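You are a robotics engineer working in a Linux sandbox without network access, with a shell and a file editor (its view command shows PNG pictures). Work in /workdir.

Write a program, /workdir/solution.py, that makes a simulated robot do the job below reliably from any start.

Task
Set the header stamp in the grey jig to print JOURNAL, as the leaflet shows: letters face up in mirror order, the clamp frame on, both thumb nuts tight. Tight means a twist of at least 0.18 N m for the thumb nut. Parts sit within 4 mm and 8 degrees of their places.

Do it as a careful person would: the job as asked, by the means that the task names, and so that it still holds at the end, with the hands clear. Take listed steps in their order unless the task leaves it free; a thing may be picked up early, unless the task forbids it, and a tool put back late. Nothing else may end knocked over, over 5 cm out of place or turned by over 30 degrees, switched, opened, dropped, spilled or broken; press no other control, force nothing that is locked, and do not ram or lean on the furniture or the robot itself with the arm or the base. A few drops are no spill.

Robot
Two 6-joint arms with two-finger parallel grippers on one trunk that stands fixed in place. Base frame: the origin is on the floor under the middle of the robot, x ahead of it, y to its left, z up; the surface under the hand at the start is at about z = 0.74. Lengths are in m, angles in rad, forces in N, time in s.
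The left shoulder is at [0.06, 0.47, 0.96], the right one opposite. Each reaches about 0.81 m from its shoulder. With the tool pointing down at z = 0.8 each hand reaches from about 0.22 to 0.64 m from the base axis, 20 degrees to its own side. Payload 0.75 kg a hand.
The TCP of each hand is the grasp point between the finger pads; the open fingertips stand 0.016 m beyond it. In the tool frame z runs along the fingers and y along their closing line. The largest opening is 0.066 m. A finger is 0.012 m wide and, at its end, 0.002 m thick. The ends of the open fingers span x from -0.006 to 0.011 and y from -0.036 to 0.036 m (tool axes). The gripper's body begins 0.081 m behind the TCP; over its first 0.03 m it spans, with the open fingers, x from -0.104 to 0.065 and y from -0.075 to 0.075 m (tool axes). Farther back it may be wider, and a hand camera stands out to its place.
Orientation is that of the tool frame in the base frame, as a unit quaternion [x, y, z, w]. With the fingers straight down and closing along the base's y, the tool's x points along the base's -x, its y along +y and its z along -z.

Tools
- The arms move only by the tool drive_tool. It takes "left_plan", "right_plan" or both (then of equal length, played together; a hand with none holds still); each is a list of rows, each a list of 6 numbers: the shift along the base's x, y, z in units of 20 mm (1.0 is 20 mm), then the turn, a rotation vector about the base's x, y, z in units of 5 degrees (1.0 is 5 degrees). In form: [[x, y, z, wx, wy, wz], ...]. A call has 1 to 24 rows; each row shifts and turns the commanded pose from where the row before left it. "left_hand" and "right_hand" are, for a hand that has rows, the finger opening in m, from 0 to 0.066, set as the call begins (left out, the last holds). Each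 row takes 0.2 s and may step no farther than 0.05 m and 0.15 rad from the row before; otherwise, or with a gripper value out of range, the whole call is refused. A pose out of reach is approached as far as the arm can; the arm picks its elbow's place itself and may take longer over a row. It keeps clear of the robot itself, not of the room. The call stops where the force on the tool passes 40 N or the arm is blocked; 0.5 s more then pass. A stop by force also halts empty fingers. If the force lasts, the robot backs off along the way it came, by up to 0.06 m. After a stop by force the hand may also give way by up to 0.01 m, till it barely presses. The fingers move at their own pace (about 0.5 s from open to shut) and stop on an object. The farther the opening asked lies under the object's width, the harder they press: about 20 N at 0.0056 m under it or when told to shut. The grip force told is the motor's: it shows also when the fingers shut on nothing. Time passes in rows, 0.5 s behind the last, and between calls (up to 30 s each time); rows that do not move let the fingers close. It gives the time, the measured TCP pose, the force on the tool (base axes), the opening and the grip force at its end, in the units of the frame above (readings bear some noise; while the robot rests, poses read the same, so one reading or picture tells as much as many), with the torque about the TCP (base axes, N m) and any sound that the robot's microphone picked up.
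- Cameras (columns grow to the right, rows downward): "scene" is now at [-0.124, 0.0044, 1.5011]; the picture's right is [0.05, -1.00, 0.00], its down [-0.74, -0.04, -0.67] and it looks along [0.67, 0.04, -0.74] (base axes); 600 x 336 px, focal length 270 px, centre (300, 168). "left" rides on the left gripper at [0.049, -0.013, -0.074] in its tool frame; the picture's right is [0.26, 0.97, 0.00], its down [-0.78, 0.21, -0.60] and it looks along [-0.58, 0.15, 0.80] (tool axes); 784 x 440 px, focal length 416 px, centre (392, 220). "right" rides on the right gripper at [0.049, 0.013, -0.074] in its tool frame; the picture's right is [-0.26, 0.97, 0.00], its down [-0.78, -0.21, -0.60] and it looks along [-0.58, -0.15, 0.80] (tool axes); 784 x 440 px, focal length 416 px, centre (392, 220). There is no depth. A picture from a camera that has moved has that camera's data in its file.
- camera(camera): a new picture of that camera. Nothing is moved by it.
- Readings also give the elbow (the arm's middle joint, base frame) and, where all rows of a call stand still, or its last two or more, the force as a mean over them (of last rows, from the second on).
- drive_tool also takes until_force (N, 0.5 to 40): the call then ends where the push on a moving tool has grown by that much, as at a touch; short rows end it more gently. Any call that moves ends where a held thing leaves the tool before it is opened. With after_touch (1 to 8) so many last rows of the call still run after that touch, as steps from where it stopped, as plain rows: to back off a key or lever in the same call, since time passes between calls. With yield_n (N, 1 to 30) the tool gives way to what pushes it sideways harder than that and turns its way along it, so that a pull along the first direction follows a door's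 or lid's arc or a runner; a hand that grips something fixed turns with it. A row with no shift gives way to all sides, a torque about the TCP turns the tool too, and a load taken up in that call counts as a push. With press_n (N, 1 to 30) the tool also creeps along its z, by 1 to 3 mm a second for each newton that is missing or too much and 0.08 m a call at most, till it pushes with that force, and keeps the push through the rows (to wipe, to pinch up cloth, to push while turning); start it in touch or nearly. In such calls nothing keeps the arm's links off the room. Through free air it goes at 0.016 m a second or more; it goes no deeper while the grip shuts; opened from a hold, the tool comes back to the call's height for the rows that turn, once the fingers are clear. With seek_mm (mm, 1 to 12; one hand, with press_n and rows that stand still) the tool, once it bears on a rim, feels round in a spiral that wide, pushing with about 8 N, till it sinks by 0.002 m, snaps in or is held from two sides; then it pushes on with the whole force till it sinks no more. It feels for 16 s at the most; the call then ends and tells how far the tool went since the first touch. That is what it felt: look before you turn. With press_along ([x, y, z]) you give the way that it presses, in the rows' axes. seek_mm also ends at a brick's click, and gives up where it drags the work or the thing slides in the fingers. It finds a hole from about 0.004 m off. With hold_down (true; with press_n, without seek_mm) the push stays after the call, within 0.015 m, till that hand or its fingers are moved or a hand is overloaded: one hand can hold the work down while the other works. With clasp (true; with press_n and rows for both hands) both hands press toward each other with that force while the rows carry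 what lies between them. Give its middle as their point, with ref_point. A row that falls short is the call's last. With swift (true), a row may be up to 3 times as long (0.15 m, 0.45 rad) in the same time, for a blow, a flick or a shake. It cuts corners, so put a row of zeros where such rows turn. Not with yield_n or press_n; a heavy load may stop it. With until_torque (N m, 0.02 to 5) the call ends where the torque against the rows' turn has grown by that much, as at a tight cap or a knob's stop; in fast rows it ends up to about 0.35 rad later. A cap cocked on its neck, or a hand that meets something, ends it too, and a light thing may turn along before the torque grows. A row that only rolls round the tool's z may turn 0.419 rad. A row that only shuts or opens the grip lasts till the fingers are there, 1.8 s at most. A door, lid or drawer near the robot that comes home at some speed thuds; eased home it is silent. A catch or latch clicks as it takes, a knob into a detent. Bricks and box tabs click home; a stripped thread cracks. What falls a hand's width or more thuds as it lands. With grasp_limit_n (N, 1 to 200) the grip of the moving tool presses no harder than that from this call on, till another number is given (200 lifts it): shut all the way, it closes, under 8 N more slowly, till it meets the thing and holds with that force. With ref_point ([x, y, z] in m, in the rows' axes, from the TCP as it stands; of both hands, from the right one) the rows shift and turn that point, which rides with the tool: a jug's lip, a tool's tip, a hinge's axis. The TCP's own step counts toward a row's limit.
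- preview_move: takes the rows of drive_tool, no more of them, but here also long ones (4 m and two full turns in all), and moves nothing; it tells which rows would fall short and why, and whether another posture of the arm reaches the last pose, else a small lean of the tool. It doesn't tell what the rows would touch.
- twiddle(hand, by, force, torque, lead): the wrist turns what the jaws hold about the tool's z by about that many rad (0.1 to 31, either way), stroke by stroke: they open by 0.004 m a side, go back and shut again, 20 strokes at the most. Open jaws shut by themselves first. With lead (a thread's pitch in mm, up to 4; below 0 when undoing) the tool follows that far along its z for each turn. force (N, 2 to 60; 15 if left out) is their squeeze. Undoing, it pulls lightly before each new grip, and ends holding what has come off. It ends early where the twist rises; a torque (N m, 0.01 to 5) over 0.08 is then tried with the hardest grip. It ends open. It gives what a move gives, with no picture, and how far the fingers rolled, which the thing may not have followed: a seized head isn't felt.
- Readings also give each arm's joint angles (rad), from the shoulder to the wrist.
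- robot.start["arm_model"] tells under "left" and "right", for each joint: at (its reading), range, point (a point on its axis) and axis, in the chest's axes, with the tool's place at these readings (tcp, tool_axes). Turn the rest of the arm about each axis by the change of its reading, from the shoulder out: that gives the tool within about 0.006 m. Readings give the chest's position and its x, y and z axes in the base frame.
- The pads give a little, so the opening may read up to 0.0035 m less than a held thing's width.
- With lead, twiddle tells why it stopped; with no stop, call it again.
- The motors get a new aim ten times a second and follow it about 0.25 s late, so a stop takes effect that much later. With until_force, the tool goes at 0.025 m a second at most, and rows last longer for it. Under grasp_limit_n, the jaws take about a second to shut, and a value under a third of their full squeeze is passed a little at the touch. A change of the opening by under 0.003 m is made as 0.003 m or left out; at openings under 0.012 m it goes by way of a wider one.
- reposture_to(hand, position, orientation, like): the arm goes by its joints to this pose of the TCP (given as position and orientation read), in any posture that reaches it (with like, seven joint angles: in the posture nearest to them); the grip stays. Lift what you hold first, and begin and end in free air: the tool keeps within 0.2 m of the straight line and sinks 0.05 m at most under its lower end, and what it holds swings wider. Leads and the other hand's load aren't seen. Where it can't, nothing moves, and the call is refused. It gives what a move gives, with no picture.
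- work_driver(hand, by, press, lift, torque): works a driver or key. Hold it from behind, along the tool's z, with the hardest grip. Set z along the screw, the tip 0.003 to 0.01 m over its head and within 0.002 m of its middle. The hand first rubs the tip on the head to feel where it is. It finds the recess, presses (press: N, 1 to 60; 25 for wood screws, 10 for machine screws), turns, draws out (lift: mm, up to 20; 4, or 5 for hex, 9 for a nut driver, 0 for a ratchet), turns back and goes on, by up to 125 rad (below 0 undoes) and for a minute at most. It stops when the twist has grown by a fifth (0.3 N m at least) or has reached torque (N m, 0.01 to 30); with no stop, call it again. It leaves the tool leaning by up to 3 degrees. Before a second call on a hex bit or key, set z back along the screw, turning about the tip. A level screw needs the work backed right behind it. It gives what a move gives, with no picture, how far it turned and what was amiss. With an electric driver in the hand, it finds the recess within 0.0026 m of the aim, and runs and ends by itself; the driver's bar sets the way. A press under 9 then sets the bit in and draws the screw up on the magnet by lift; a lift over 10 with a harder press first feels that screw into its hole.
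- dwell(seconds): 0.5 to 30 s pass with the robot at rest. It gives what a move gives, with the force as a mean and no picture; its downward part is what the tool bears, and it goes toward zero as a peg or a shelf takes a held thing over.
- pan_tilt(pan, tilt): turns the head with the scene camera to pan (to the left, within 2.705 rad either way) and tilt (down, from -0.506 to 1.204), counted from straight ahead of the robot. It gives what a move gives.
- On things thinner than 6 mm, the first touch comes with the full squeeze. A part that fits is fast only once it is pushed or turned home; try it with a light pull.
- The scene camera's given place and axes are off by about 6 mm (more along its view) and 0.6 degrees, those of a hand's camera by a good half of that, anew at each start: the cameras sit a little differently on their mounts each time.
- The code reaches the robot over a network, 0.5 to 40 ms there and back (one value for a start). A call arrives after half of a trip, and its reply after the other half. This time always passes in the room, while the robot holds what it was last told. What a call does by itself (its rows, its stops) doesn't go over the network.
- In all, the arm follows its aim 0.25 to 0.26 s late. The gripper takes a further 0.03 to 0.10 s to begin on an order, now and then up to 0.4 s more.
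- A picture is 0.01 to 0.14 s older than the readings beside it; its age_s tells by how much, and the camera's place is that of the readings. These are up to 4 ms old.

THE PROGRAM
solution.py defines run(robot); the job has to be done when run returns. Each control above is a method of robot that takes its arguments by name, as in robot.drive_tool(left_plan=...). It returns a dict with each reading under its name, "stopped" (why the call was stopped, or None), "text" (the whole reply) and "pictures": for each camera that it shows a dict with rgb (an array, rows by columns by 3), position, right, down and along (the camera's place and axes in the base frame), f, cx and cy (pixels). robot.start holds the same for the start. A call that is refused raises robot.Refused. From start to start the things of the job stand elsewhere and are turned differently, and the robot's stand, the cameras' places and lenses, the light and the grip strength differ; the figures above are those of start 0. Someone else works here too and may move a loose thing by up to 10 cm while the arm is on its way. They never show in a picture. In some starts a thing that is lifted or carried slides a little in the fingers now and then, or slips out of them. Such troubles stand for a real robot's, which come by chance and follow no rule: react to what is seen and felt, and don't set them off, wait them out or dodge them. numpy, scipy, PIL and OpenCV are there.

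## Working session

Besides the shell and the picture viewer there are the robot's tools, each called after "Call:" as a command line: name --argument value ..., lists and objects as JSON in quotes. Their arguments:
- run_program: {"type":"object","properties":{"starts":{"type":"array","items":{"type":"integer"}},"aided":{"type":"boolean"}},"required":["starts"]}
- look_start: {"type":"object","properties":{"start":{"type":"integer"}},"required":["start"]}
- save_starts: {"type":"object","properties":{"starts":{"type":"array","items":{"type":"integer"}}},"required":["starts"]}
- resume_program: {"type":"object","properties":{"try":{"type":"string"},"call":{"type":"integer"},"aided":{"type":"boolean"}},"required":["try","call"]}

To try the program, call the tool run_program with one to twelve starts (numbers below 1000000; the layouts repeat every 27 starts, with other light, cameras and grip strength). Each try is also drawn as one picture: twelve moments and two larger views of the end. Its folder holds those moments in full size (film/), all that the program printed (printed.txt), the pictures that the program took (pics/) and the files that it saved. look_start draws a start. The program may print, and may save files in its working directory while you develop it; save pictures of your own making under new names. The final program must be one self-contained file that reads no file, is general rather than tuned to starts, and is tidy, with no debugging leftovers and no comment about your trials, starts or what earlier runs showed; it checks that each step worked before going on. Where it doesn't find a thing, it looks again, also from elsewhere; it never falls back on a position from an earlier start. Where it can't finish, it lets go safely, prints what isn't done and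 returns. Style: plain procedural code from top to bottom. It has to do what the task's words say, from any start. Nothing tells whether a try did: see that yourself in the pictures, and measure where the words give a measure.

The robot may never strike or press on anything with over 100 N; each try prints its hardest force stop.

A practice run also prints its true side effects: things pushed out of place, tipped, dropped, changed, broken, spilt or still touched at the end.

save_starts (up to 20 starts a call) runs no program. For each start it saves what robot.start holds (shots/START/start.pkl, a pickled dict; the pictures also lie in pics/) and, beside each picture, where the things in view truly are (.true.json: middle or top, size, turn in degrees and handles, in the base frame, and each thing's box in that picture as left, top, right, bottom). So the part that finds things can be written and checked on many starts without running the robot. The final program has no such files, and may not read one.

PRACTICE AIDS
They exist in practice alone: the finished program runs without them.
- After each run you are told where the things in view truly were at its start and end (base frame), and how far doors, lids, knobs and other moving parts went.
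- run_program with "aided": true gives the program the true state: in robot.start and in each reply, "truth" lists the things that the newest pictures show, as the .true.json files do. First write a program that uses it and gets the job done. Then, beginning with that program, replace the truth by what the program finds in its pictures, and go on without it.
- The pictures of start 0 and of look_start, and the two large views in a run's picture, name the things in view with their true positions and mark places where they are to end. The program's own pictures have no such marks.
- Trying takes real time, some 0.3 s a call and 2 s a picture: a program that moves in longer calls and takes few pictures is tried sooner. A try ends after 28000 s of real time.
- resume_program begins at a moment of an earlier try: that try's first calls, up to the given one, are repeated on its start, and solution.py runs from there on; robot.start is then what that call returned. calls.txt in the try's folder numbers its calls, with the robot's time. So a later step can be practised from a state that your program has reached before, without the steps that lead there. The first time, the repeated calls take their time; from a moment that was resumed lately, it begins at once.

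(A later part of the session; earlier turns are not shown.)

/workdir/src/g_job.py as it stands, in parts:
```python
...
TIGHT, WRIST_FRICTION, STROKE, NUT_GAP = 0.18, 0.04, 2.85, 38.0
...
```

```bash
cd /workdir; cat > dev/sm.sh <<'EOF'
grep -E 'SEATED|DONE|TIGHT|TWIST|END|False|!|Trace|Error|NONE' $1/log.txt | grep -v 'stamp .* False\|DONE.*True\|roll .* False' | cut -c1-${2:-150}
EOF
sh dev/sm.sh runs/015_start9; echo; sh dev/sm.sh runs/015_start22
```

```text
[52 128s]  plan J left cost 7.4 final False w 20.0 tool in part [-0. -0. 36.] z [ 0.  0. -1.] x [-0. -1. -0.] to 365.0 -5.0 740.0 -0.0 -0.0 -150.0
[58 141s]  plan left left cost 7.5 final False w 20.0 tool in part [-0.3  0.4 35. ] z [ 0. -0. -1.] x [ 0. -1.  0.] to 365.0 -5.0 740.0 -0.0 -0.0 -150
[67 156s]  SEATED J False -143.5 78.1 -30.9 0.2 0.0 -149.5 in stamp -143.6 27.1 -0.9 0.2 0.0 -149.5
[88 192s]  SEATED J True -0.2 -0.7 0.0 -0.2 0.0 -0.2 in stamp -0.2 -51.6 30.0 -0.2 0.0 -0.2
[108 225s]  SEATED O True -0.0 -0.0 0.3 -0.4 0.0 0.0 in stamp -0.0 -36.0 30.3 -0.4 0.0 0.0
[124 247s]  SEATED U True -0.2 1.4 0.4 -0.2 0.3 0.1 in stamp -0.2 -17.0 30.4 -0.2 0.3 0.1
[137 270s]    line_up False 0.7 0.3 6.8 0.5 -0.2 0.0 z 41.0
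[143 280s]    line_up False 3.7 4.7 18.9 1.1 -1.2 -0.0 z 41.0
[147 287s]    line_up False -0.6 1.0 11.4 0.5 -0.7 0.3 z 41.0
[150 292s]    line_up False 0.9 1.8 12.7 0.6 -0.8 -0.1 z 67.0
[154 298s]    line_up False 1.2 2.2 10.6 0.6 -0.8 -0.1 z 67.0
[154 298s]  plan right right cost 11.0 final False w 20.0 tool in part [-0.   0.1 34.5] z [-0.01  0.26 -0.96] x [0.  1.  0.3] to 365.0 -80.0 740.0 -0.
[164 316s]  SEATED R False -142.2 -45.5 -29.6 -0.3 -0.0 -150.1 in stamp -142.2 -46.4 0.4 -0.3 -0.0 -150.1
[175 338s]  plan right right cost 10.7 final False w 20.0 tool in part [ 0.2  3.1 39.4] z [-0.01  0.12 -0.99] x [0.  1.  0.1] to 365.0 -80.0 740.0 -0.
[184 355s]  SEATED R False -142.6 -46.2 -30.5 -0.2 -0.2 -149.7 in stamp -142.6 -47.1 -0.5 -0.2 -0.2 -149.7
[203 389s]  SEATED R True 1.0 1.1 0.5 -0.6 0.2 0.5 in stamp 1.0 -0.7 30.5 -0.6 0.2 0.5
[215 415s]    line_up False 2.3 -0.7 9.6 -0.7 -1.1 0.2 z 67.0
[220 423s]    line_up False 1.3 -2.0 9.3 -0.4 -0.2 0.1 z 67.0
[224 429s]    line_up False 0.8 -1.7 12.9 -0.6 -0.7 0.1 z 41.0
[228 436s]    line_up False 2.2 -1.4 13.8 -0.8 -0.7 -0.0 z 41.0
[232 443s]    line_up False 2.7 -1.5 13.7 -0.8 -0.8 0.1 z 67.0
[232 443s]  plan left left cost 12.8 final False w 20.0 tool in part [ 0.1  7.9 38.2] z [-0.   -0.42 -0.91] x [-0.  -0.9  0.4] to 365.0 -5.0 740.0 0.0
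[240 453s]  SEATED N False -145.1 14.4 -30.7 0.1 0.2 0.3 in stamp -145.2 30.6 -0.7 0.1 0.2 0.3
[251 476s]    line_up False 1.2 -1.2 7.3 -0.2 -0.2 -0.1 z 67.0
[254 481s]    line_up False 1.0 0.0 7.9 -0.2 -0.1 0.3 z 67.0
[267 498s]  SEATED N True -0.5 -3.0 0.5 -1.8 -0.1 -0.1 in stamp -0.5 13.6 30.5 -1.8 -0.1 -0.1
[281 523s]    line_up False 2.5 0.2 10.7 -0.7 -0.4 0.0 z 41.0
[285 529s]    line_up False 1.7 0.7 6.5 -0.4 -0.2 0.1 z 41.0
[299 548s]  SEATED A True 0.4 -0.7 -0.1 -0.9 -0.3 -0.2 in stamp 0.4 30.2 29.9 -0.9 -0.3 -0.2
[323 588s]  SEATED L True -0.6 2.2 1.1 0.2 -0.0 -0.1 in stamp -0.6 48.7 31.1 0.2 -0.0 -0.1
[323 588s]  plan frame right cost 17.9 final False w 48.2 tool in part [ -5.5 -81.9  18.6] z [ 0.41 -0.   -0.91] x [ 0.9 -0.   0.4] to 365.0 -5.0 740.
[333 611s]  plan right right cost 10.4 final False w 48.2 tool in part [ -5.  -82.2  18.8] z [ 0.41  0.   -0.91] x [ 0.9 -0.   0.4] to 365.0 -5.0 740.
[341 623s]  SEATED frame False -143.3 28.6 -37.3 -0.2 -0.5 0.2 in stamp -143.4 28.3 0.7 -0.2 -0.5 0.2
[349 643s]    ! drive_tool stopped in row 8 (right hand): the held thing left the tool; the commanded pose is now the measured one heard: thud | stopp
[349 643s]     travel right False [509. -45. 841.] miss -8.7 6.4 25.5 0.8 -0.9 -0.0 gap 0.0
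[371 697s]    line_up False -1.3 -0.8 -2.7 -0.2 0.4 0.1 z 67.0
[387 726s]  SEATED frame True 1.3 -1.0 -1.5 0.1 -0.3 0.0 in stamp 1.3 -1.0 36.5 0.1 -0.3 0.0
[387 726s]  plan first nut left cost 7.7 final False w 25.5 tool in part [-3.   0.5 20.2] z [ 0.27 -0.05 -0.96] x [-0.9  0.2 -0.3] to 365.0 -5.0 740.0
[390 735s]   refind first nut False score 0.22 alike 0.12 n 140 moved -3.7 4.5 -0.6 -0.2 -0.3 -0.0 | truth-est [ 22.8 -45.2   0. ] yaw 46.0 tilt 0
[390 735s]  plan first nut left cost 8.3 final False w 25.5 tool in part [-3.6  2.1 20.3] z [ 0.32 -0.19 -0.93] x [-0.8  0.5 -0.4] to 365.0 -5.0 740.0
[392 741s]  plan first nut left cost 8.7 final False w 25.5 tool in part [-3.9  2.2 20.3] z [ 0.35 -0.2  -0.91] x [-0.8  0.5 -0.4] to 365.0 -5.0 740.0
[399 752s]  plan left left cost 7.7 final False w 25.5 tool in part [-3.6  2.7 19.2] z [ 0.35 -0.2  -0.91] x [-0.8  0.5 -0.4] to 365.0 -5.0 740.0 0.0 
[401 757s]  plan left left cost 8.1 final False w 25.5 tool in part [-4.2  2.4 20.5] z [ 0.42 -0.25 -0.87] x [-0.8  0.4 -0.5] to 365.0 -5.0 740.0 0.0 
[409 768s]  SEATED first nut False -143.5 122.2 -51.3 0.4 0.1 10.1 in stamp -143.7 29.9 0.7 0.4 0.1 10.1
[419 794s]   grip False score 0.26 alike 0.34 n 101 moved 6.3 -2.6 5.1 3.8 10.1 -0.0 gap 24.3 | truth-est [ 0.7  6.5 -8.1] yaw 36.0 tilt 3
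[421 798s]   grip False score 0.27 alike 0.34 n 101 moved 6.2 -2.5 5.1 3.9 10.4 -0.0 gap 24.3 | truth-est [ 0.3  6.5 -8.7] yaw 36.1 tilt 3
[428 809s]  SEATED first nut True -0.5 0.7 1.3 -0.2 0.3 170.1 in stamp -0.5 -91.4 53.3 -0.2 0.3 170.1
[480 912s]    ! drive_tool stopped in row 10 (right hand): the torque grew by the amount asked; the commanded pose is now the measured one stopped in 
[533 968s]  TWIST 0.23
[537 972s] TIGHT first nut True -0.1 -91.1 46.3 0.0 -0.0 0.1 | truth-est [ 7.1  3.1 -0.8] yaw -5.0 tilt 0 [85.0]
[537 972s]  plan second nut right cost 13.8 final False w 25.5 tool in part [-5.6 -3.2 19.7] z [ 0.51  0.29 -0.81] x [-0.7 -0.4 -0.6] to 365.0 -5.0 74
[544 985s]  plan right right cost 11.9 final False w 25.5 tool in part [-4.6 -3.5 18.7] z [ 0.51  0.29 -0.81] x [-0.7 -0.4 -0.6] to 365.0 -5.0 740.0 0
[552 999s]  SEATED second nut False -141.5 -64.1 -51.8 -0.0 -0.0 90.2 in stamp -141.4 27.8 0.2 -0.0 -0.0 90.2
[563 1026s]   grip False score 0.28 alike 0.40 n 116 moved 6.1 -4.8 6.1 5.1 6.6 0.2 gap 25.1 | truth-est [ 0.6 10.5 -7.4] yaw 31.1 tilt 4
[565 1030s]   grip False score 0.30 alike 0.40 n 114 moved 6.0 -4.9 5.7 5.2 6.0 0.0 gap 25.1 | truth-est [ 0.7 10.9 -6.4] yaw 31.3 tilt 4
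[566 1032s]    line_up False 3.3 -0.4 13.5 -0.1 -0.4 0.1 z 61.0
[568 1035s]   grip False score 0.31 alike 0.39 n 118 moved 6.0 -4.7 5.7 4.4 8.2 0.3 gap 25.1 | truth-est [ 0.8  9.6 -5.6] yaw 31.8 tilt 4
[569 1038s]    line_up False 1.9 -1.6 10.4 -0.4 -0.5 -0.0 z 61.0
[571 1040s]   grip False score 0.31 alike 0.39 n 114 moved 6.5 -5.1 5.2 4.9 5.9 0.0 gap 25.1 | truth-est [ 0.7 10.8 -5.9] yaw 32.0 tilt 4
[578 1052s]  SEATED second nut True 0.0 -0.3 0.5 -0.2 0.2 -130.0 in stamp 0.0 91.8 52.5 -0.2 0.2 -130.0
[594 1081s]    line_up False 2.4 -2.2 9.1 -0.4 -0.6 0.1 z 56.0
[598 1086s]    line_up False 0.7 -2.6 6.2 -0.4 -0.5 0.1 z 56.0
[635 1162s]    ! drive_tool stopped in row 9 (left hand): the torque grew by the amount asked; the commanded pose is now the measured one stopped in r
[682 1208s]  TWIST 0.26
[686 1212s] TIGHT second nut True 0.2 91.5 46.5 0.1 -0.1 0.1 | truth-est [ 6.4  3.5 -1. ] yaw 58.0 tilt 0 [148.0]
[688 1219s] END real 1511s cpu 140s

[60 143s]  plan J left cost 7.0 final False w 20.0 tool in part [-0.  0. 36.] z [ 0. -0. -1.] x [-0.  1. -0.] to 365.0 -5.0 740.0 0.0 0.0 0.0
[65 154s]  plan left left cost 7.0 final False w 20.0 tool in part [ 0.2 -1.7 35.5] z [ 0. -0. -1.] x [ 0.  1. -0.] to 365.0 -5.0 740.0 0.0 0.0 0.0
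[73 165s]  SEATED J False -99.0 128.5 -31.0 -0.1 -0.3 0.7 in stamp -99.0 77.6 -1.0 -0.1 -0.3 0.7
[91 195s]  SEATED J True -0.9 -0.5 -0.2 -0.6 0.1 0.0 in stamp -0.9 -51.4 29.8 -0.6 0.1 0.0
[110 226s]  SEATED O True -0.1 0.9 -0.0 -0.4 -0.1 0.8 in stamp -0.1 -35.1 30.0 -0.4 -0.1 0.8
[127 249s]  SEATED U True -0.4 -0.6 0.1 -1.3 -0.1 0.4 in stamp -0.4 -19.4 30.1 -1.3 -0.1 0.4
[146 277s]  SEATED R True 0.2 1.1 0.7 -0.0 -0.2 0.7 in stamp 0.2 -1.5 30.7 -0.0 -0.2 0.7
[146 277s]  plan N left cost 8.3 final False w 20.0 tool in part [-0.  0. 36.] z [ 0. -0. -1.] x [-0.  1. -0.] to 365.0 -5.0 740.0 0.0 0.0 30.0
[149 288s]   refind N False score 0.15 alike 0.26 n 160 moved -2.2 -5.4 1.1 0.6 -0.1 -1.0 | truth-est [-3.1 58.8 -1.1] yaw -0.2 tilt 0
[156 301s]  plan N left cost 8.3 final False w 20.0 tool in part [-0.  0. 36.] z [ 0. -0. -1.] x [-0.  1. -0.] to 365.0 -5.0 740.0 0.0 0.0 30.0
[161 311s]  plan left left cost 7.3 final False w 20.0 tool in part [-0.8  0.1 34.4] z [-0.  0. -1.] x [-0.  1.  0.] to 365.0 -5.0 740.0 0.0 0.0 30.0
[169 322s]  SEATED N False -99.1 62.5 -30.7 0.0 -0.3 30.6 in stamp -99.1 77.2 -0.7 0.0 -0.3 30.6
[187 353s]  SEATED N True 0.3 1.2 0.8 -0.2 0.1 -0.3 in stamp 0.3 15.9 30.8 -0.2 0.1 -0.3
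[208 388s]  SEATED A True -0.2 -3.0 -0.2 -1.4 -0.3 -0.4 in stamp -0.2 30.1 29.8 -1.4 -0.3 -0.4
[226 417s]  SEATED L True 1.6 1.6 -0.6 -0.2 0.1 -0.9 in stamp 1.6 48.1 29.4 -0.2 0.1 -0.9
[247 457s]  SEATED frame False 1.3 -0.3 4.2 -0.0 -0.3 0.1 in stamp 1.3 -0.3 42.2 -0.0 -0.3 0.1
[267 486s]  SEATED frame True 1.2 0.1 -1.4 -0.3 0.0 -0.2 in stamp 1.2 0.1 36.6 -0.3 0.0 -0.2
[267 486s]  plan first nut left cost 7.1 final False w 25.5 tool in part [-0.9  0.7 19.7] z [ 0.08 -0.07 -0.99] x [-0.8  0.6 -0.1] to 365.0 -5.0 740.0
[273 498s]  plan left left cost 7.0 final False w 25.5 tool in part [-2.6  0.9 17. ] z [ 0.08 -0.06 -1.  ] x [-0.8  0.6 -0.1] to 305.0 40.0 740.0 -0.0
[282 514s]  SEATED first nut False -159.7 214.9 -52.2 0.3 0.2 -159.5 in stamp -159.6 122.9 -0.2 0.3 0.2 -159.5
[298 543s]  SEATED first nut True 0.2 0.2 0.3 0.2 -0.0 170.0 in stamp 0.2 -91.9 52.3 0.2 -0.0 170.0
[348 642s]    ! drive_tool stopped in row 11 (right hand): the torque grew by the amount asked; the commanded pose is now the measured one stopped in 
[401 697s]  TWIST 0.30
[405 701s] TIGHT first nut True -0.2 -91.7 45.6 0.0 -0.0 -0.0 | truth-est [ 1.   1.7 -0.1] yaw 39.0 tilt 0 [129.0, -11.0]
[405 701s]  plan second nut right cost 10.9 final False w 25.5 tool in part [ 0.  -0.  19.2] z [-0.  0. -1.] x [ 1.  -0.2 -0. ] to 365.0 -5.0 740.0 0.
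[411 717s]  plan right right cost 11.0 final False w 25.5 tool in part [-0.  -0.2 17.6] z [-0. -0. -1.] x [ 1.  -0.2 -0. ] to 365.0 -5.0 740.0 0.0 0.0
[420 734s]  SEATED second nut False -99.7 -14.7 -51.1 0.6 -0.2 169.8 in stamp -99.7 77.4 0.9 0.6 -0.2 169.8
[435 762s]    line_up False 1.4 -1.6 4.0 -0.4 -0.4 -0.1 z 61.0
[439 769s]    line_up False 2.9 -0.1 8.0 -0.3 -0.4 0.1 z 61.0
[442 774s]    line_up False 0.9 -3.0 10.3 -0.7 -0.4 0.0 z 61.0
[445 779s]    line_up False 1.6 -3.2 9.6 -0.5 -0.5 -0.2 z 61.0
[451 792s]  plan left left cost 11.0 final False w 25.5 tool in part [ 0.9 -0.3 19. ] z [-0.08  0.02 -1.  ] x [ 1.  -0.2 -0.1] to 365.0 -5.0 740.0 0.0
[459 803s]  SEATED second nut False -100.1 -14.0 -51.5 0.4 -0.4 170.0 in stamp -100.1 78.1 0.5 0.4 -0.4 170.0
[474 826s]  SEATED second nut True -0.1 0.1 1.1 -0.5 -0.0 170.0 in stamp -0.1 92.2 53.1 -0.5 -0.0 170.0
[480 834s]    line_up False 7.6 0.1 13.8 0.4 -0.1 0.1 z 56.0
[482 835s]    ! drive_tool None left hand out of reach, approached as far as the arm can: row 1 (row 1: joint 2 at its end (1 is at the shoulder); sho
[483 837s]    line_up False 8.9 2.6 14.1 0.1 -0.3 0.5 z 56.0
[486 840s]    line_up False 7.5 3.2 14.1 0.3 -0.2 0.3 z 56.0
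[489 843s]    line_up False 8.6 2.0 14.0 0.1 -0.3 0.3 z 56.0
[492 846s]    line_up False 7.6 3.4 14.1 0.5 -0.2 0.1 z 56.0
[495 848s]    line_up False 7.3 4.3 14.1 0.3 -0.2 0.6 z 56.0
[498 852s]    line_up False 8.3 2.8 14.1 0.2 -0.4 -0.0 z 56.0
[501 854s]    line_up False 11.2 4.7 14.3 -0.1 -0.7 0.8 z 56.0
[546 911s]    line_up False 1.2 -1.7 4.4 -0.3 -0.4 -0.2 z 56.0
[555 919s]  TWIST 0.06
[601 1002s]    line_up False 2.0 2.5 -0.0 0.1 0.2 0.0 z 56.0
[616 1029s]    ! drive_tool stopped in row 7 (left hand): the torque grew by the amount asked; the commanded pose is now the measured one stopped in r
[666 1080s]  TWIST 0.37
[670 1084s] TIGHT second nut True 0.3 91.9 46.6 0.2 -0.0 -0.0 | truth-est [ 0.7  2.1 -1.1] yaw 38.0 tilt 0 [130.0, 128.0]
[671 1089s] END real 1352s cpu 114s
```

View /workdir/runs/015_start9/film.png

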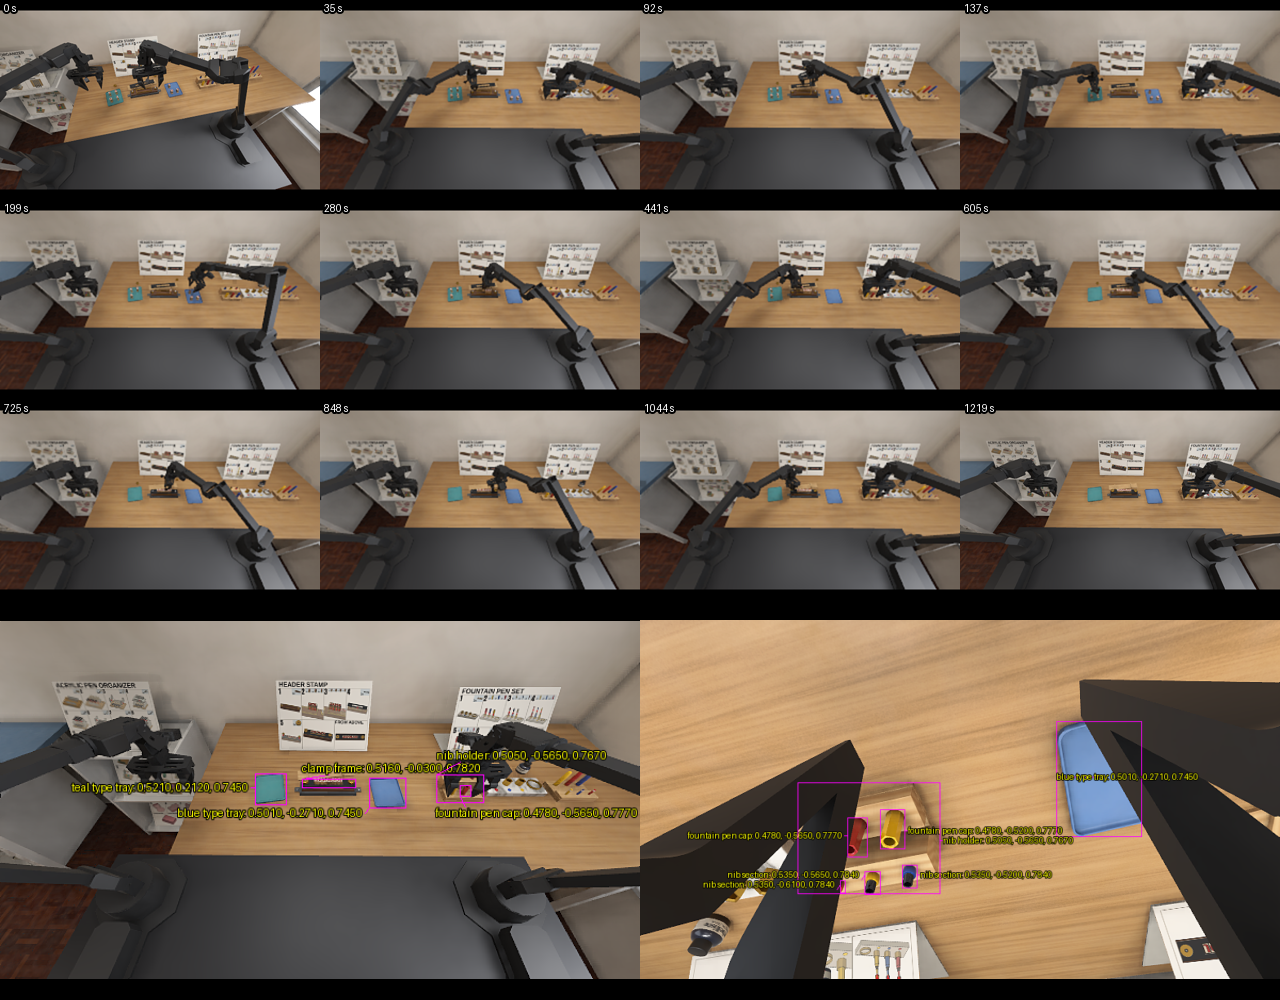

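```bash
cd /workdir; f=runs/015_start9/log.txt; awk -F'[][ ]' '$2>=130 && $2<=156' $f | grep -v ' stamp [lr]' | cut -c1-170; echo; awk -F'[][ ]' '$2>=212 && $2<=233' $f | grep -v ' stamp [lr]'| cut -c1-170;
```

```text
[130 260s]     travel right True [506. -33. 860.] miss 0.1 -2.0 -5.3 -0.1 0.2 -0.4 gap 18.9
[131 260s]   grip True score 0.67 alike 0.91 n 72 moved -0.3 0.0 0.6 0.0 -1.0 0.3 gap 18.9 | truth-est [7.3 2.4 0.1] yaw -0.8 tilt 1
[132 262s]       miss -2.1 -2.1 -12.4 -0.7 0.8 0.2
[133 263s]       miss -1.2 -0.2 -5.7 -0.6 0.7 -0.1
[134 265s]       miss -1.0 -0.2 -4.3 -0.5 0.5 -0.2
[135 267s]       miss -0.3 0.0 -1.1 -0.5 0.5 -0.2
[135 267s]    line_up True -0.5 -0.3 -1.1 -0.5 0.5 -0.2 z 67.0
[136 268s]       miss -0.9 0.3 1.0 -0.1 -0.0 0.0
[137 270s]    line_up False 0.7 0.3 6.8 0.5 -0.2 0.0 z 41.0
[137 270s]  plan right right cost 4.0 final True w 20.0 tool in part [-0.1  0.2 34.4] z [-0.02  0.26 -0.96] x [0.  1.  0.3] to 507.3 -33.4 770.0 0.0 0.0 -0.0
[138 273s]     travel right True [507. -33. 859.] miss 1.7 -1.3 -5.3 -0.1 0.3 0.2 gap 18.9
[139 273s]   grip True score 0.63 alike 0.90 n 71 moved -0.1 0.1 0.1 0.0 0.1 0.1 gap 18.9 | truth-est [ 6.1  1.6 -1.3] yaw -1.2 tilt 2
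[140 275s]       miss -0.7 1.4 4.4 0.1 -0.1 0.2
[141 277s]       miss -0.5 -0.6 -0.6 0.1 0.0 -0.2
[141 277s]    line_up True -0.5 -0.5 -0.6 0.1 0.0 -0.2 z 67.0
[142 278s]       miss -2.1 -1.2 -2.1 -0.0 0.0 -0.1
[143 280s]    line_up False 3.7 4.7 18.9 1.1 -1.2 -0.0 z 41.0
[143 280s]  plan right right cost 3.9 final True w 20.0 tool in part [-0.   0.1 34.4] z [-0.02  0.26 -0.97] x [0.  1.  0.3] to 507.4 -33.4 770.0 0.0 0.0 -0.0
[144 283s]     travel right True [507. -33. 859.] miss 2.3 1.2 -1.4 -0.2 0.2 -0.1 gap 18.9
[145 283s]   grip True score 0.64 alike 0.90 n 71 moved -0.0 -0.0 -0.2 -0.0 0.0 -0.1 gap 18.9 | truth-est [ 4.4 -0.8 -1. ] yaw -0.7 tilt 1
[146 285s]       miss -0.2 0.5 1.3 0.1 0.0 -0.1
[146 285s]    line_up True -0.2 0.6 1.3 0.1 0.0 -0.1 z 67.0
[147 287s]    line_up False -0.6 1.0 11.4 0.5 -0.7 0.3 z 41.0
[147 287s]  plan right right cost 3.9 final True w 20.0 tool in part [-0.   0.1 34.6] z [-0.02  0.26 -0.96] x [0.  1.  0.3] to 507.4 -33.4 770.0 0.0 0.0 -0.0
[148 290s]     travel right True [507. -33. 860.] miss -0.3 0.4 2.8 0.2 -0.0 0.2 gap 18.9
[149 290s]   grip True score 0.63 alike 0.90 n 71 moved -0.0 -0.0 -0.1 0.1 0.1 -0.0 gap 18.9 | truth-est [ 5.9  0.9 -1.1] yaw -0.2 tilt 1
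[150 292s]    line_up False 0.9 1.8 12.7 0.6 -0.8 -0.1 z 67.0
[150 292s]  plan right right cost 4.0 final True w 20.0 tool in part [-0.   0.2 34.7] z [-0.01  0.26 -0.97] x [0.  1.  0.3] to 507.5 -33.4 770.0 0.0 0.0 -0.0
[151 294s]     travel right True [507. -33. 860.] miss -0.9 -0.4 -2.9 -0.2 0.0 0.0 gap 18.9
[152 294s]   grip True score 0.63 alike 0.90 n 72 moved -0.1 0.0 0.2 -0.1 0.1 0.2 gap 18.9 | truth-est [ 6.4  1.8 -0.7] yaw -1.2 tilt 1
[153 296s]       miss -1.4 -1.2 -0.9 -0.2 0.0 -0.2
[154 298s]    line_up False 1.2 2.2 10.6 0.6 -0.8 -0.1 z 67.0
[154 298s]  plan right right cost 11.0 final False w 20.0 tool in part [-0.   0.1 34.5] z [-0.01  0.26 -0.96] x [0.  1.  0.3] to 365.0 -80.0 740.0 -0.0 -0.0 -150.0
[156 307s]     travel right True [365. -80. 799.] miss 3.9 3.1 22.8 -2.1 0.5 0.1 gap 18.9

[212 410s]       miss -0.9 1.9 -11.9 0.9 0.9 -0.2
[213 412s]       miss 1.0 -1.5 5.5 -0.1 -0.2 -0.1
[214 413s]       miss -0.6 -0.9 3.4 -0.1 -0.2 -0.0
[215 415s]    line_up False 2.3 -0.7 9.6 -0.7 -1.1 0.2 z 67.0
[215 415s]  plan left left cost 4.8 final True w 20.0 tool in part [ 0.   7.9 33.1] z [ 0.   -0.41 -0.91] x [ 0.  -0.9  0.4] to 507.6 -16.8 770.0 0.0 0.0 -0.0
[216 418s]     travel left True [508.  -9. 858.] miss 2.2 -0.3 5.7 -0.5 -0.6 0.1 gap 18.9
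[217 418s]   grip True score 0.85 alike 0.93 n 82 moved -0.0 0.2 0.2 -0.0 0.1 0.0 gap 18.9 | truth-est [ 5.7  4.  -1.3] yaw -0.0 tilt 0
[218 420s]       miss -3.0 1.9 -16.4 0.9 0.8 0.1
[219 421s]       miss 1.3 0.4 5.1 -0.2 -0.0 -0.1
[220 423s]    line_up False 1.3 -2.0 9.3 -0.4 -0.2 0.1 z 67.0
[220 423s]  plan left left cost 4.9 final True w 20.0 tool in part [ 0.   7.8 32.9] z [ 0.   -0.41 -0.91] x [ 0.  -0.9  0.4] to 508.1 -16.8 770.0 0.0 0.0 -0.1
[221 426s]     travel left True [508.  -9. 858.] miss -0.2 0.7 -10.0 0.7 0.6 -0.0 gap 18.9
[222 426s]   grip True score 0.83 alike 0.90 n 75 moved 0.1 0.1 -1.2 0.6 0.4 -0.2 gap 18.9 | truth-est [ 5.   4.9 -2.2] yaw 0.3 tilt 1
[223 428s]       miss -0.4 -0.4 -0.0 0.1 0.1 -0.2
[223 428s]    line_up True -0.5 -0.3 -0.1 0.1 0.1 -0.2 z 67.0
[224 429s]    line_up False 0.8 -1.7 12.9 -0.6 -0.7 0.1 z 41.0
[224 429s]  plan left left cost 4.4 final True w 20.0 tool in part [-0.3  8.  34. ] z [ 0.01 -0.42 -0.91] x [ 0.  -0.9  0.4] to 508.1 -16.8 770.0 0.0 0.0 -0.1
[225 432s]     travel left True [508.  -9. 859.] miss -0.9 -1.1 -1.0 0.2 0.3 -0.1 gap 18.9
[226 432s]   grip True score 0.89 alike 0.91 n 74 moved -0.1 -0.0 -2.5 -0.3 -0.2 0.5 gap 18.9 | truth-est [ 7.   3.8 -1. ] yaw -0.3 tilt 0
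[227 434s]       miss -0.2 1.3 0.1 -0.1 0.3 -0.0
[227 434s]    line_up True -0.4 1.2 0.1 -0.1 0.3 -0.0 z 67.0
[228 436s]    line_up False 2.2 -1.4 13.8 -0.8 -0.7 -0.0 z 41.0
[228 436s]  plan left left cost 4.7 final True w 20.0 tool in part [-0.   7.8 36.6] z [ 0.   -0.42 -0.91] x [-0.  -0.9  0.4] to 508.4 -16.8 770.0 0.0 0.0 -0.1
[229 439s]     travel left True [508.  -9. 862.] miss 0.4 -1.7 6.2 -0.2 -0.4 -0.3 gap 18.9
[230 439s]   grip True score 0.90 alike 0.91 n 75 moved -0.0 0.2 -1.7 0.3 -0.1 0.4 gap 18.9 | truth-est [ 5.   4.5 -3. ] yaw -0.0 tilt 1
[231 441s]       miss -1.4 1.4 -4.1 0.2 0.1 0.0
[232 443s]    line_up False 2.7 -1.5 13.7 -0.8 -0.8 0.1 z 67.0
[232 443s]  plan left left cost 12.8 final False w 20.0 tool in part [ 0.1  7.9 38.2] z [-0.   -0.42 -0.91] x [-0.  -0.9  0.4] to 365.0 -5.0 740.0 0.0 0.0 0.0
[233 446s]     travel left True [365.   3. 803.] miss 2.2 -3.8 22.7 -1.6 -1.5 0.3 gap 18.9
```

```bash
cd /workdir; f=runs/015_start22/log.txt; awk -F'[][ ]' '$2>=474 && $2<=670' $f | grep -v ' stamp [lr]\|fingers\|roll 0.07' | cut -c1-130 | sed -E 's/^\[([0-9]+) [0-9]+s\] +/\1 /' | awk '{printf "%s | ", $0} /roll|TWIST/{print ""}' | cut -c1-700 | sed 's/ z 56.0//g; s/line_up/LU/g' | head -40; grep 'roll 0.07' $f | awk '{printf "%s/%s ", $9,$11}'
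```

```text
474 refind second nut True score 0.72 alike 0.92 n 139 moved -0.2 0.5 -0.6 0.1 0.1 0.0 | truth-est [ 1.1  1.7 -1.6] yaw 7 | 474 SEATED second nut True -0.1 0.1 1.1 -0.5 -0.0 170.0 in stamp -0.1 92.2 53.1 -0.5 -0.0 170.0 | 474 DONE second nut True | 474 PART second nut real 939s cpu 111s | 475 travel left True [463.  11. 837.] miss -0.4 -0.2 -1.7 0.3 0.3 0.0 gap 65.8 | 480 LU False 7.6 0.1 13.8 0.4 -0.1 0.1 | 482 ! drive_tool None left hand out of reach, approached as far as the arm can: row 1 (row 1: joint 2 at its end (1 is a | 483 LU False 8.9 2.6 14.1 0.1 -0.3 0.5 | 486 LU False 7.5 3.2 14.1 0.3 -0.2 0.3 | 489 LU False 8.6 2.0 14.0 0.1 -0.3 0.3 z 5
510 miss 0.3 0.8 -0.3 0.7 0.4 -0.0 | 510 LU True 0.3 0.9 -0.4 0.7 0.4 -0.0 | 519 miss -0.7 1.8 -5.4 0.7 0.6 0.2 | 520 miss -0.2 -0.1 -0.9 0.4 0.2 0.1 | 520 LU True -0.3 -0.0 -0.9 0.4 0.2 0.1 | 529 miss 0.1 -2.0 1.8 -0.2 -0.0 -0.1 | 530 miss 1.5 4.4 -3.5 0.4 0.6 0.4 | 531 miss -0.6 -1.7 0.7 -0.1 -0.1 -0.1 | 532 miss -1.2 0.3 -0.4 0.1 0.0 -0.0 | 532 LU True -1.2 0.3 -0.4 0.1 0.0 -0.0 | 541 miss -1.0 -0.4 -3.4 -0.2 0.2 -0.2 | 542 miss 0.2 -0.9 5.3 -0.4 0.0 0.1 | 543 miss 2.4 -0.9 1.0 -0.2 0.1 0.0 | 544 miss -1.4 1.2 -3.4 0.2 0.2 0.1 | 545 miss 1.9 -0.3 1.0 -0.2 -0.3 0.2 | 546 miss 1.1 -1.6 4.4 -0.3 -0.4 -0.2 | 546 LU False 1.2 -1.7 4.4 -0.3 -0.4 -0.2 z 5
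557 travel left True [463.  11. 835.] miss -1.5 2.5 -4.9 0.5 0.5 -0.1 gap 38.2 | 559 refind second nut True score 0.75 alike 0.86 n 138 moved -0.9 0.6 5.0 0.2 -0.4 0.0 | truth-est [ 0.9  2.3 -0.5] yaw 2 | 564 miss 0.2 -2.5 3.3 0.4 -0.4 -0.1 | 565 miss 1.6 0.1 1.8 0.5 -0.3 0.0 | 566 miss -0.2 -0.4 -0.4 0.4 -0.1 0.0 | 566 LU True -0.2 -0.3 -0.4 0.4 -0.1 0.0 | 568 roll 5.70 True q5 2.84 twist 0.05 gap 24.4 pads [-0.  91.6 52.4] | 
572 miss 0.4 0.0 -0.3 0.1 -0.2 -0.1 | 572 LU True 0.5 0.1 -0.3 0.1 -0.2 -0.1 | 574 roll 5.70 True q5 2.84 twist 0.02 gap 24.2 pads [-0.2 91.8 52.9] | 
578 miss 0.1 3.0 -4.4 0.4 0.2 0.2 | 579 miss -1.1 -1.2 1.6 -0.1 -0.2 -0.0 | 580 miss 1.1 -2.2 4.3 -0.0 -0.2 0.1 | 581 miss -0.7 -0.7 -0.2 -0.1 -0.1 0.2 | 581 LU True -0.6 -0.8 -0.2 -0.1 -0.1 0.2 | 583 roll 5.70 True q5 2.84 twist 0.01 gap 24.2 pads [ 0.3 91.3 52. ] | 
587 miss -0.2 1.0 -4.6 0.3 0.1 -0.1 | 588 miss 1.1 -0.3 5.4 -0.6 -0.2 0.1 | 589 miss 1.3 1.0 -1.7 -0.1 0.2 0.0 | 590 miss 0.1 -0.8 -0.9 0.0 0.1 0.0 | 590 LU True 0.1 -0.8 -0.9 0.0 0.1 0.0 | 592 roll 5.70 True q5 2.83 twist 0.07 gap 24.2 pads [-0.2 91.6 51.4] | 
596 miss -0.3 -1.2 1.8 -0.1 -0.3 -0.1 | 597 miss -0.5 1.2 -0.6 0.3 0.1 0.0 | 598 miss -1.3 1.1 -2.2 0.3 0.1 0.1 | 599 miss 2.5 -1.3 1.3 -0.3 -0.3 0.1 | 600 miss -2.6 -0.8 -3.7 0.2 0.2 -0.1 | 601 miss 2.1 2.5 -0.0 0.1 0.2 0.0 | 601 LU False 2.0 2.5 -0.0 0.1 0.2 0.0 | 604 miss -0.5 -2.9 3.6 -0.1 -0.3 0.0 | 605 miss 1.2 -0.1 -0.9 -0.1 -0.2 0.0 | 606 miss 0.1 1.9 2.3 0.1 -0.0 0.1 | 607 miss 1.9 -0.5 0.7 -0.1 0.1 0.1 | 608 miss 0.0 0.7 -0.8 -0.1 -0.1 0.1 | 608 LU True 0.0 0.7 -0.8 -0.1 -0.1 0.1 | 610 roll 5.70 True q5 2.83 twist 0.06 gap 24.2 pads [-0.5 92.5 51.7] | 
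614 miss -0.4 -0.4 1.1 -0.1 -0.1 0.1 | 614 LU True -0.4 -0.4 1.1 -0.1 -0.1 0.1 | 616 ! drive_tool stopped in row 7 (left hand): the torque grew by the amount asked; the commanded pose is now the measu | 616 roll 5.70 False q5 -0.60 twist -0.15 gap 24.2 pads [-1.6 92.6 55.6] | 
619 miss -2.2 1.8 -2.7 -0.0 0.6 1.4 | 620 miss 1.5 -1.7 4.2 -0.6 0.0 0.6 | 621 miss 0.8 -0.5 -0.5 -0.2 -0.0 0.2 | 621 LU True 0.8 -0.5 -0.5 -0.2 -0.0 0.2 | 630 miss -1.9 0.6 0.1 -0.2 -0.1 0.3 | 631 miss -0.3 0.9 -3.0 0.5 0.5 0.0 | 632 miss -0.3 1.5 -0.2 0.0 0.0 0.2 | 633 miss -0.3 -0.7 -1.0 0.0 -0.1 0.1 | 633 LU True -0.3 -0.7 -1.0 0.0 -0.1 0.1 | 642 miss 0.5 -0.7 -0.3 -0.2 0.2 0.1 | 642 LU True 0.5 -0.8 -0.3 -0.2 0.2 0.1 | 651 miss 0.0 -0.4 1.9 -0.5 -0.0 -0.1 | 651 LU True 0.0 -0.5 1.9 -0.5 -0.0 -0.1 | 660 miss 0.3 -0.4 0.3 -0.3 0.3 -0.2 | 660 LU True 0.3 -0.5 0.3 -0.3 0.3 -0.2 | 666 TWIST 0.37 | 
668 travel left True [464.  11. 834.] miss -0.5 0.5 -5.0 0.4 0.4 0.1 gap 37.4 | 670 refind second nut True score 0.75 alike 0.91 n 139 moved 0.3 -0.2 0.6 0.2 -0.0 -0.0 | truth-est [ 0.7  2.1 -1.1] yaw | 670 TIGHT second nut True 0.3 91.9 46.6 0.2 -0.0 -0.0 | truth-est [ 0.7  2.1 -1.1] yaw 38.0 tilt 0 [130.0, 128.0] | 
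0.19/24.2 0.22/24.2 0.22/24.2 0.27/24.2 0.25/24.2 0.19/24.2 0.27/24.2 0.29/24.2 0.32/24.2 0.34/24.2 0.21/24.2 0.25/24.2 0.33/24.2 0.22/24.2 0.25/24.2 0.17/24.7 0.24/24.7 0.17/25.0 0.20/24.7 0.09/24.4 0.09/24.2 0.17/24.2 0.30/24.2 0.44/24.2 0.38/24.4 0.09/24.4 0.02/24.4 0.05/24.4 0.05/24.2 0.10/24.2 0.06/24.2 0.04/24.2 0.04/24.2 0.02/24.2 0.01/24.2 0.05/24.2 0.04/24.2 0.07/24.2 0.02/24.2 0.02/24.2 0.08/24.2 0.08/24.2 0.01/24.2 0.10/24.2 0.02/24.2 0.20/24.4 0.20/24.4 0.28/24.4 0.31/24.4 0.34/24.4 0.40/24.4 0.40/24.4 0.37/24.7 0.28/24.7 0.24/24.7 0.12/24.7 0.19/24.7 0.07/24.2 0.19/24.2 0.38/24.2 0.41/24.2 0.40/24.4 0.40/24.7 0.36/24.7 0.15/24.2 0.13/24.7 0.07/24.7 0.13/24.4 0.38/24.4 0.41/24.4 
```

```bash
cd /workdir; f=runs/015_start9/log.txt; awk -F'[][ ]' '$2>=341 && $2<=372' $f | grep -v ' stamp [lr]' | cut -c1-200; cat > /tmp/v1.py <<'EOF'
import cv2,numpy as np,sys
ims=[cv2.imread(f) for f in sys.argv[1:]]
while len(ims)%2: ims.append(0*ims[0])
cv2.imwrite('v/a.png',np.vstack([np.hstack(ims[k:k+2]) for k in range(0,len(ims),2)]))
EOF
cp /tmp/v1.py dev/m.py; python3 dev/m.py runs/015_start9/d419_grip.jpg runs/015_start9/d563_grip.jpg runs/015_start9/d415_refind.jpg runs/015_start9/d686_refind.jpg 2>&1 | tail -1; ls runs/015_start9/d4[01]* runs/015_start9/d68*
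```

```text
[341 623s]   refind frame True score 0.81 alike 0.80 n 178 moved 0.2 0.4 0.1 -0.0 -0.1 0.0 | truth-est [ 5.9  1.6 -0.7] yaw -0.1 tilt 0
[341 623s]  SEATED frame False -143.3 28.6 -37.3 -0.2 -0.5 0.2 in stamp -143.4 28.3 0.7 -0.2 -0.5 0.2
[341 623s]  plan frame right cost 3.1 final True w 40.0 tool in part [ -0.  -12.8  18.5] z [ 0.    0.26 -0.97] x [0.  1.  0.3] to 508.4 -33.2 778.0 0.0 0.0 179.9
[343 634s]     travel right True [364. -36. 831.] miss 0.7 -1.0 0.2 0.2 0.1 0.0 gap 63.7
[344 634s]   refind frame True score 0.88 alike 0.79 n 152 moved -0.6 -0.3 -0.1 0.2 -0.2 0.1 | truth-est [ 6.5  1.9 -0.5] yaw -0.2 tilt 0
[345 636s]       miss -1.1 -2.3 -3.3 -0.5 0.4 0.0
[346 638s]       miss 0.2 1.1 1.0 0.3 -0.0 0.0
[346 638s]    line_up True 0.2 1.2 1.1 0.3 -0.0 0.0 z 4.5
[347 639s]    sink 0.2 1.2 0.2 0.3 -0.0 0.1 in stamp -143.8 29.1 0.7 0.3 -0.7 0.4
[348 640s]    fingers 0 -> 39.4 force 24.7
[348 640s]  plan right right cost 2.1 final True w 40.0 tool in part [  0.4 -12.1  18.2] z [ 0.    0.26 -0.97] x [0.  1.  0.3] to 508.4 -33.2 778.0 0.0 0.0 -0.1
[349 643s]    ! drive_tool stopped in row 8 (right hand): the held thing left the tool; the commanded pose is now the measured one heard: thud | stopped in row 8 (right hand): the held thing left the 
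[349 643s]     travel right False [509. -45. 841.] miss -8.7 6.4 25.5 0.8 -0.9 -0.0 gap 0.0
[350 645s]     travel right True [500. -39. 867.] miss 0.2 -2.7 -1.5 -0.4 0.4 -0.4 gap 65.9
[351 649s]     travel right True [ 300. -400.  980.] miss 0.7 1.3 6.1 0.6 0.4 0.2 gap 65.9
[353 650s]  scan ['414.0 6.8 748.0 0.0 0.0 1.0', '456.0 26.8 748.0 0.0 0.0 29.0', '456.0 -93.2 748.0 0.0 0.0 36.0']
[354 666s]     travel left True [342.  10. 914.] miss -1.2 0.2 -0.9 0.2 0.2 -0.1 gap 65.9
[355 666s]   refind frame True score 0.96 alike 0.91 n 318 moved 4.2 6.0 -8.4 -0.0 -0.1 2.5 | truth-est [6.8 3.2 0.4] yaw 0.5 tilt 0
[355 666s]  plan frame right cost 3.1 final True w 40.0 tool in part [ -0.  -12.3  18.4] z [ 0.    0.21 -0.98] x [0.  1.  0.2] to 508.2 -33.1 778.0 0.0 0.0 179.9
[356 671s]     travel left True [300. 400. 980.] miss 2.1 0.1 2.2 0.0 -0.4 0.3 gap 65.9
[357 675s]     travel right True [420. -15. 831.] miss 0.9 -1.2 -2.1 0.2 -0.0 0.1 gap 65.9
[358 675s]   refind frame True score 0.90 alike 0.76 n 151 moved -0.7 0.2 0.0 -0.1 -0.1 0.0 | truth-est [7.5 2.9 0.4] yaw 0.5 tilt 0
[359 677s]       miss -2.3 -3.9 -4.7 -0.5 0.5 -0.1
[360 678s]       miss 1.7 3.1 2.4 0.4 -0.4 -0.1
[361 680s]       miss 1.0 -0.0 1.3 0.1 0.0 -0.2
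[361 680s]    line_up True 1.1 0.0 1.3 0.1 0.0 -0.2 z 3.6
[362 681s]    sink 0.2 -1.3 -0.8 -0.1 0.2 -0.3 in stamp -90.6 44.8 -1.2 -0.3 0.1 3.3
[363 683s]    fingers 0 -> 39.4 force 24.7
[363 683s]  plan right right cost 2.6 final True w 40.0 tool in part [  0.5 -13.4  16.4] z [-0.    0.21 -0.98] x [0.  1.  0.2] to 508.2 -33.1 778.0 0.0 0.0 -0.1
[364 686s]     travel right True [509. -47. 839.] miss -0.8 -1.4 -3.1 -0.3 0.3 0.2 gap 39.4
[365 686s]   grip True score 0.77 alike 0.38 n 149 moved 0.1 0.3 0.1 -0.0 -0.3 0.2 gap 39.4 | truth-est [7.6 3.3 0. ] yaw -0.2 tilt 0
[366 688s]       miss -1.1 1.0 -1.3 -0.3 0.2 -0.1
[367 690s]       miss -2.2 0.8 -3.5 -0.1 0.3 -0.1
[368 692s]       miss 1.5 1.6 4.1 0.3 -0.2 -0.2
[369 694s]       miss -1.2 -2.7 -9.1 -0.4 0.6 -0.0
[370 695s]       miss 1.3 -0.1 4.6 0.0 -0.1 0.1
[371 697s]       miss -1.2 -0.8 -2.7 -0.2 0.4 0.1
[371 697s]    line_up False -1.3 -0.8 -2.7 -0.2 0.4 0.1 z 67.0
[371 697s]  plan right right cost 2.7 final True w 40.0 tool in part [  0.4 -13.7  16.3] z [-0.01  0.21 -0.98] x [0.  1.  0.2] to 508.2 -33.1 778.0 0.0 0.0 -0.1
[372 700s]     travel right True [509. -47. 839.] miss -1.5 -1.0 -4.9 -0.3 0.3 0.2 gap 39.4
ValueError: all the input arrays must have same number of dimensions, but the array at index 0 has 1 dimension(s) and the array at index 1 has 3 dimension(s)
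runs/015_start9/d401_grip.jpg
runs/015_start9/d403_grip.jpg
runs/015_start9/d409_refind.jpg
runs/015_start9/d413_refind.jpg
runs/015_start9/d419_grip.jpg
runs/015_start9/d686_refind.jpg
```

```bash
cd /workdir; python3 dev/m.py runs/015_start9/d419_grip.jpg runs/015_start9/d563_grip.jpg runs/015_start9/d401_grip.jpg runs/015_start9/d686_refind.jpg; grep -h "grip \(True\|False\).*gap 2[3-6]" runs/015*/log.txt runs/010*/log.txt | cut -c1-150
```

```text
[276 507s]   grip True score 0.74 alike 0.21 n 89 moved 0.8 0.3 1.1 -0.6 -1.0 -0.0 gap 24.2 | truth-est [0.8 2.5 0.5] yaw -80.0 tilt 0
[291 535s]   grip True score 0.70 alike 0.09 n 99 moved -0.1 0.8 -0.2 -0.1 2.7 0.1 gap 24.2 | truth-est [1.3 1.9 0.3] yaw -82.1 tilt 1
[414 726s]   grip True score 0.72 alike -0.07 n 101 moved -0.4 0.2 -0.1 0.7 1.6 -0.0 gap 25.0 | truth-est [ 1.9  1.9 -0.7] yaw 78.8 tilt 2
[429 752s]   grip True score 0.75 alike 0.14 n 94 moved -0.3 -0.9 0.2 1.1 -0.9 -0.0 gap 24.7 | truth-est [ 2.1  1.8 -1.8] yaw 79.1 tilt 0
[437 765s]   grip True score 0.71 alike 0.15 n 94 moved -0.0 -0.1 0.1 -0.2 0.0 0.0 gap 24.7 | truth-est [ 2.3  1.6 -1.8] yaw 79.1 tilt 1
[441 772s]   grip True score 0.73 alike 0.04 n 94 moved -0.1 0.0 0.0 -0.1 0.2 -0.0 gap 24.7 | truth-est [ 2.   1.4 -0.9] yaw 78.8 tilt 2
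[444 776s]   grip True score 0.73 alike 0.09 n 94 moved -0.1 -0.0 0.0 -0.1 0.2 -0.0 gap 24.7 | truth-est [ 2.7  1.4 -2. ] yaw 79.0 tilt 2
[447 781s]   grip True score 0.74 alike 0.19 n 94 moved -0.0 -0.0 -0.1 0.0 0.2 -0.0 gap 24.7 | truth-est [ 1.8  1.1 -1.8] yaw 79.0 tilt 1
[453 796s]   grip True score 0.75 alike 0.07 n 94 moved -0.2 0.1 0.1 0.4 0.9 -0.0 gap 24.7 | truth-est [ 2.   1.9 -0.7] yaw 78.1 tilt 1
[466 816s]   grip True score 0.75 alike 0.23 n 94 moved -0.0 0.4 0.3 0.6 1.2 0.0 gap 24.7 | truth-est [ 1.5  1.5 -1.7] yaw 78.8 tilt 1
[401 757s]   grip True score 0.69 alike 0.55 n 102 moved -1.2 1.1 -1.7 1.9 4.9 0.0 gap 24.3 | truth-est [ 8.7  2.8 -1.6] yaw 46.0 tilt 3
[403 762s]   grip True score 0.73 alike 0.56 n 102 moved 0.2 -0.0 -0.1 -0.1 -0.1 0.0 gap 24.3 | truth-est [ 8.6  3.  -0.7] yaw 45.7 tilt 2
[419 794s]   grip False score 0.26 alike 0.34 n 101 moved 6.3 -2.6 5.1 3.8 10.1 -0.0 gap 24.3 | truth-est [ 0.7  6.5 -8.1] yaw 36.0 tilt 3
[421 798s]   grip False score 0.27 alike 0.34 n 101 moved 6.2 -2.5 5.1 3.9 10.4 -0.0 gap 24.3 | truth-est [ 0.3  6.5 -8.7] yaw 36.1 tilt 3
[546 992s]   grip True score 0.62 alike 0.54 n 102 moved 0.6 0.2 -0.4 -0.2 0.0 0.0 gap 24.8 | truth-est [7.2 2.8 0.6] yaw 31.7 tilt 0
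[563 1026s]   grip False score 0.28 alike 0.40 n 116 moved 6.1 -4.8 6.1 5.1 6.6 0.2 gap 25.1 | truth-est [ 0.6 10.5 -7.4] yaw 31.1 tilt 4
[565 1030s]   grip False score 0.30 alike 0.40 n 114 moved 6.0 -4.9 5.7 5.2 6.0 0.0 gap 25.1 | truth-est [ 0.7 10.9 -6.4] yaw 31.3 tilt 4
[568 1035s]   grip False score 0.31 alike 0.39 n 118 moved 6.0 -4.7 5.7 4.4 8.2 0.3 gap 25.1 | truth-est [ 0.8  9.6 -5.6] yaw 31.8 tilt 4
[571 1040s]   grip False score 0.31 alike 0.39 n 114 moved 6.5 -5.1 5.2 4.9 5.9 0.0 gap 25.1 | truth-est [ 0.7 10.8 -5.9] yaw 32.0 tilt 4
[212 376s]   grip True score 0.72 alike 0.48 n 101 moved 0.0 0.1 0.7 0.0 -0.9 0.0 gap 24.8 | truth-est [-2.5  0.3  1.1] yaw 18.8 tilt 1
[227 402s]   grip True score 0.67 alike -0.19 n 90 moved -0.4 -0.3 -0.1 -0.2 -1.2 0.0 gap 24.8 | truth-est [-2.7 -0.  -0.4] yaw 18.9 tilt 1
[285 488s]   grip True score 0.61 alike 0.14 n 102 moved 1.1 0.0 0.8 0.3 0.1 0.0 gap 24.4 | truth-est [-6.8 -1.2 -0.7] yaw 81.1 tilt 0
[302 520s]   grip False score 0.33 alike 0.33 n 108 moved -6.2 7.9 4.9 -6.1 -5.9 0.3 gap 25.0 | truth-est [ -1.8 -11.2  -4.9] yaw 80.8 tilt 1
[304 524s]   grip False score 0.27 alike 0.33 n 104 moved -4.4 6.9 5.3 -8.5 -5.8 0.1 gap 25.0 | truth-est [ -4.  -10.9  -5.6] yaw 81.7 tilt 1
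```

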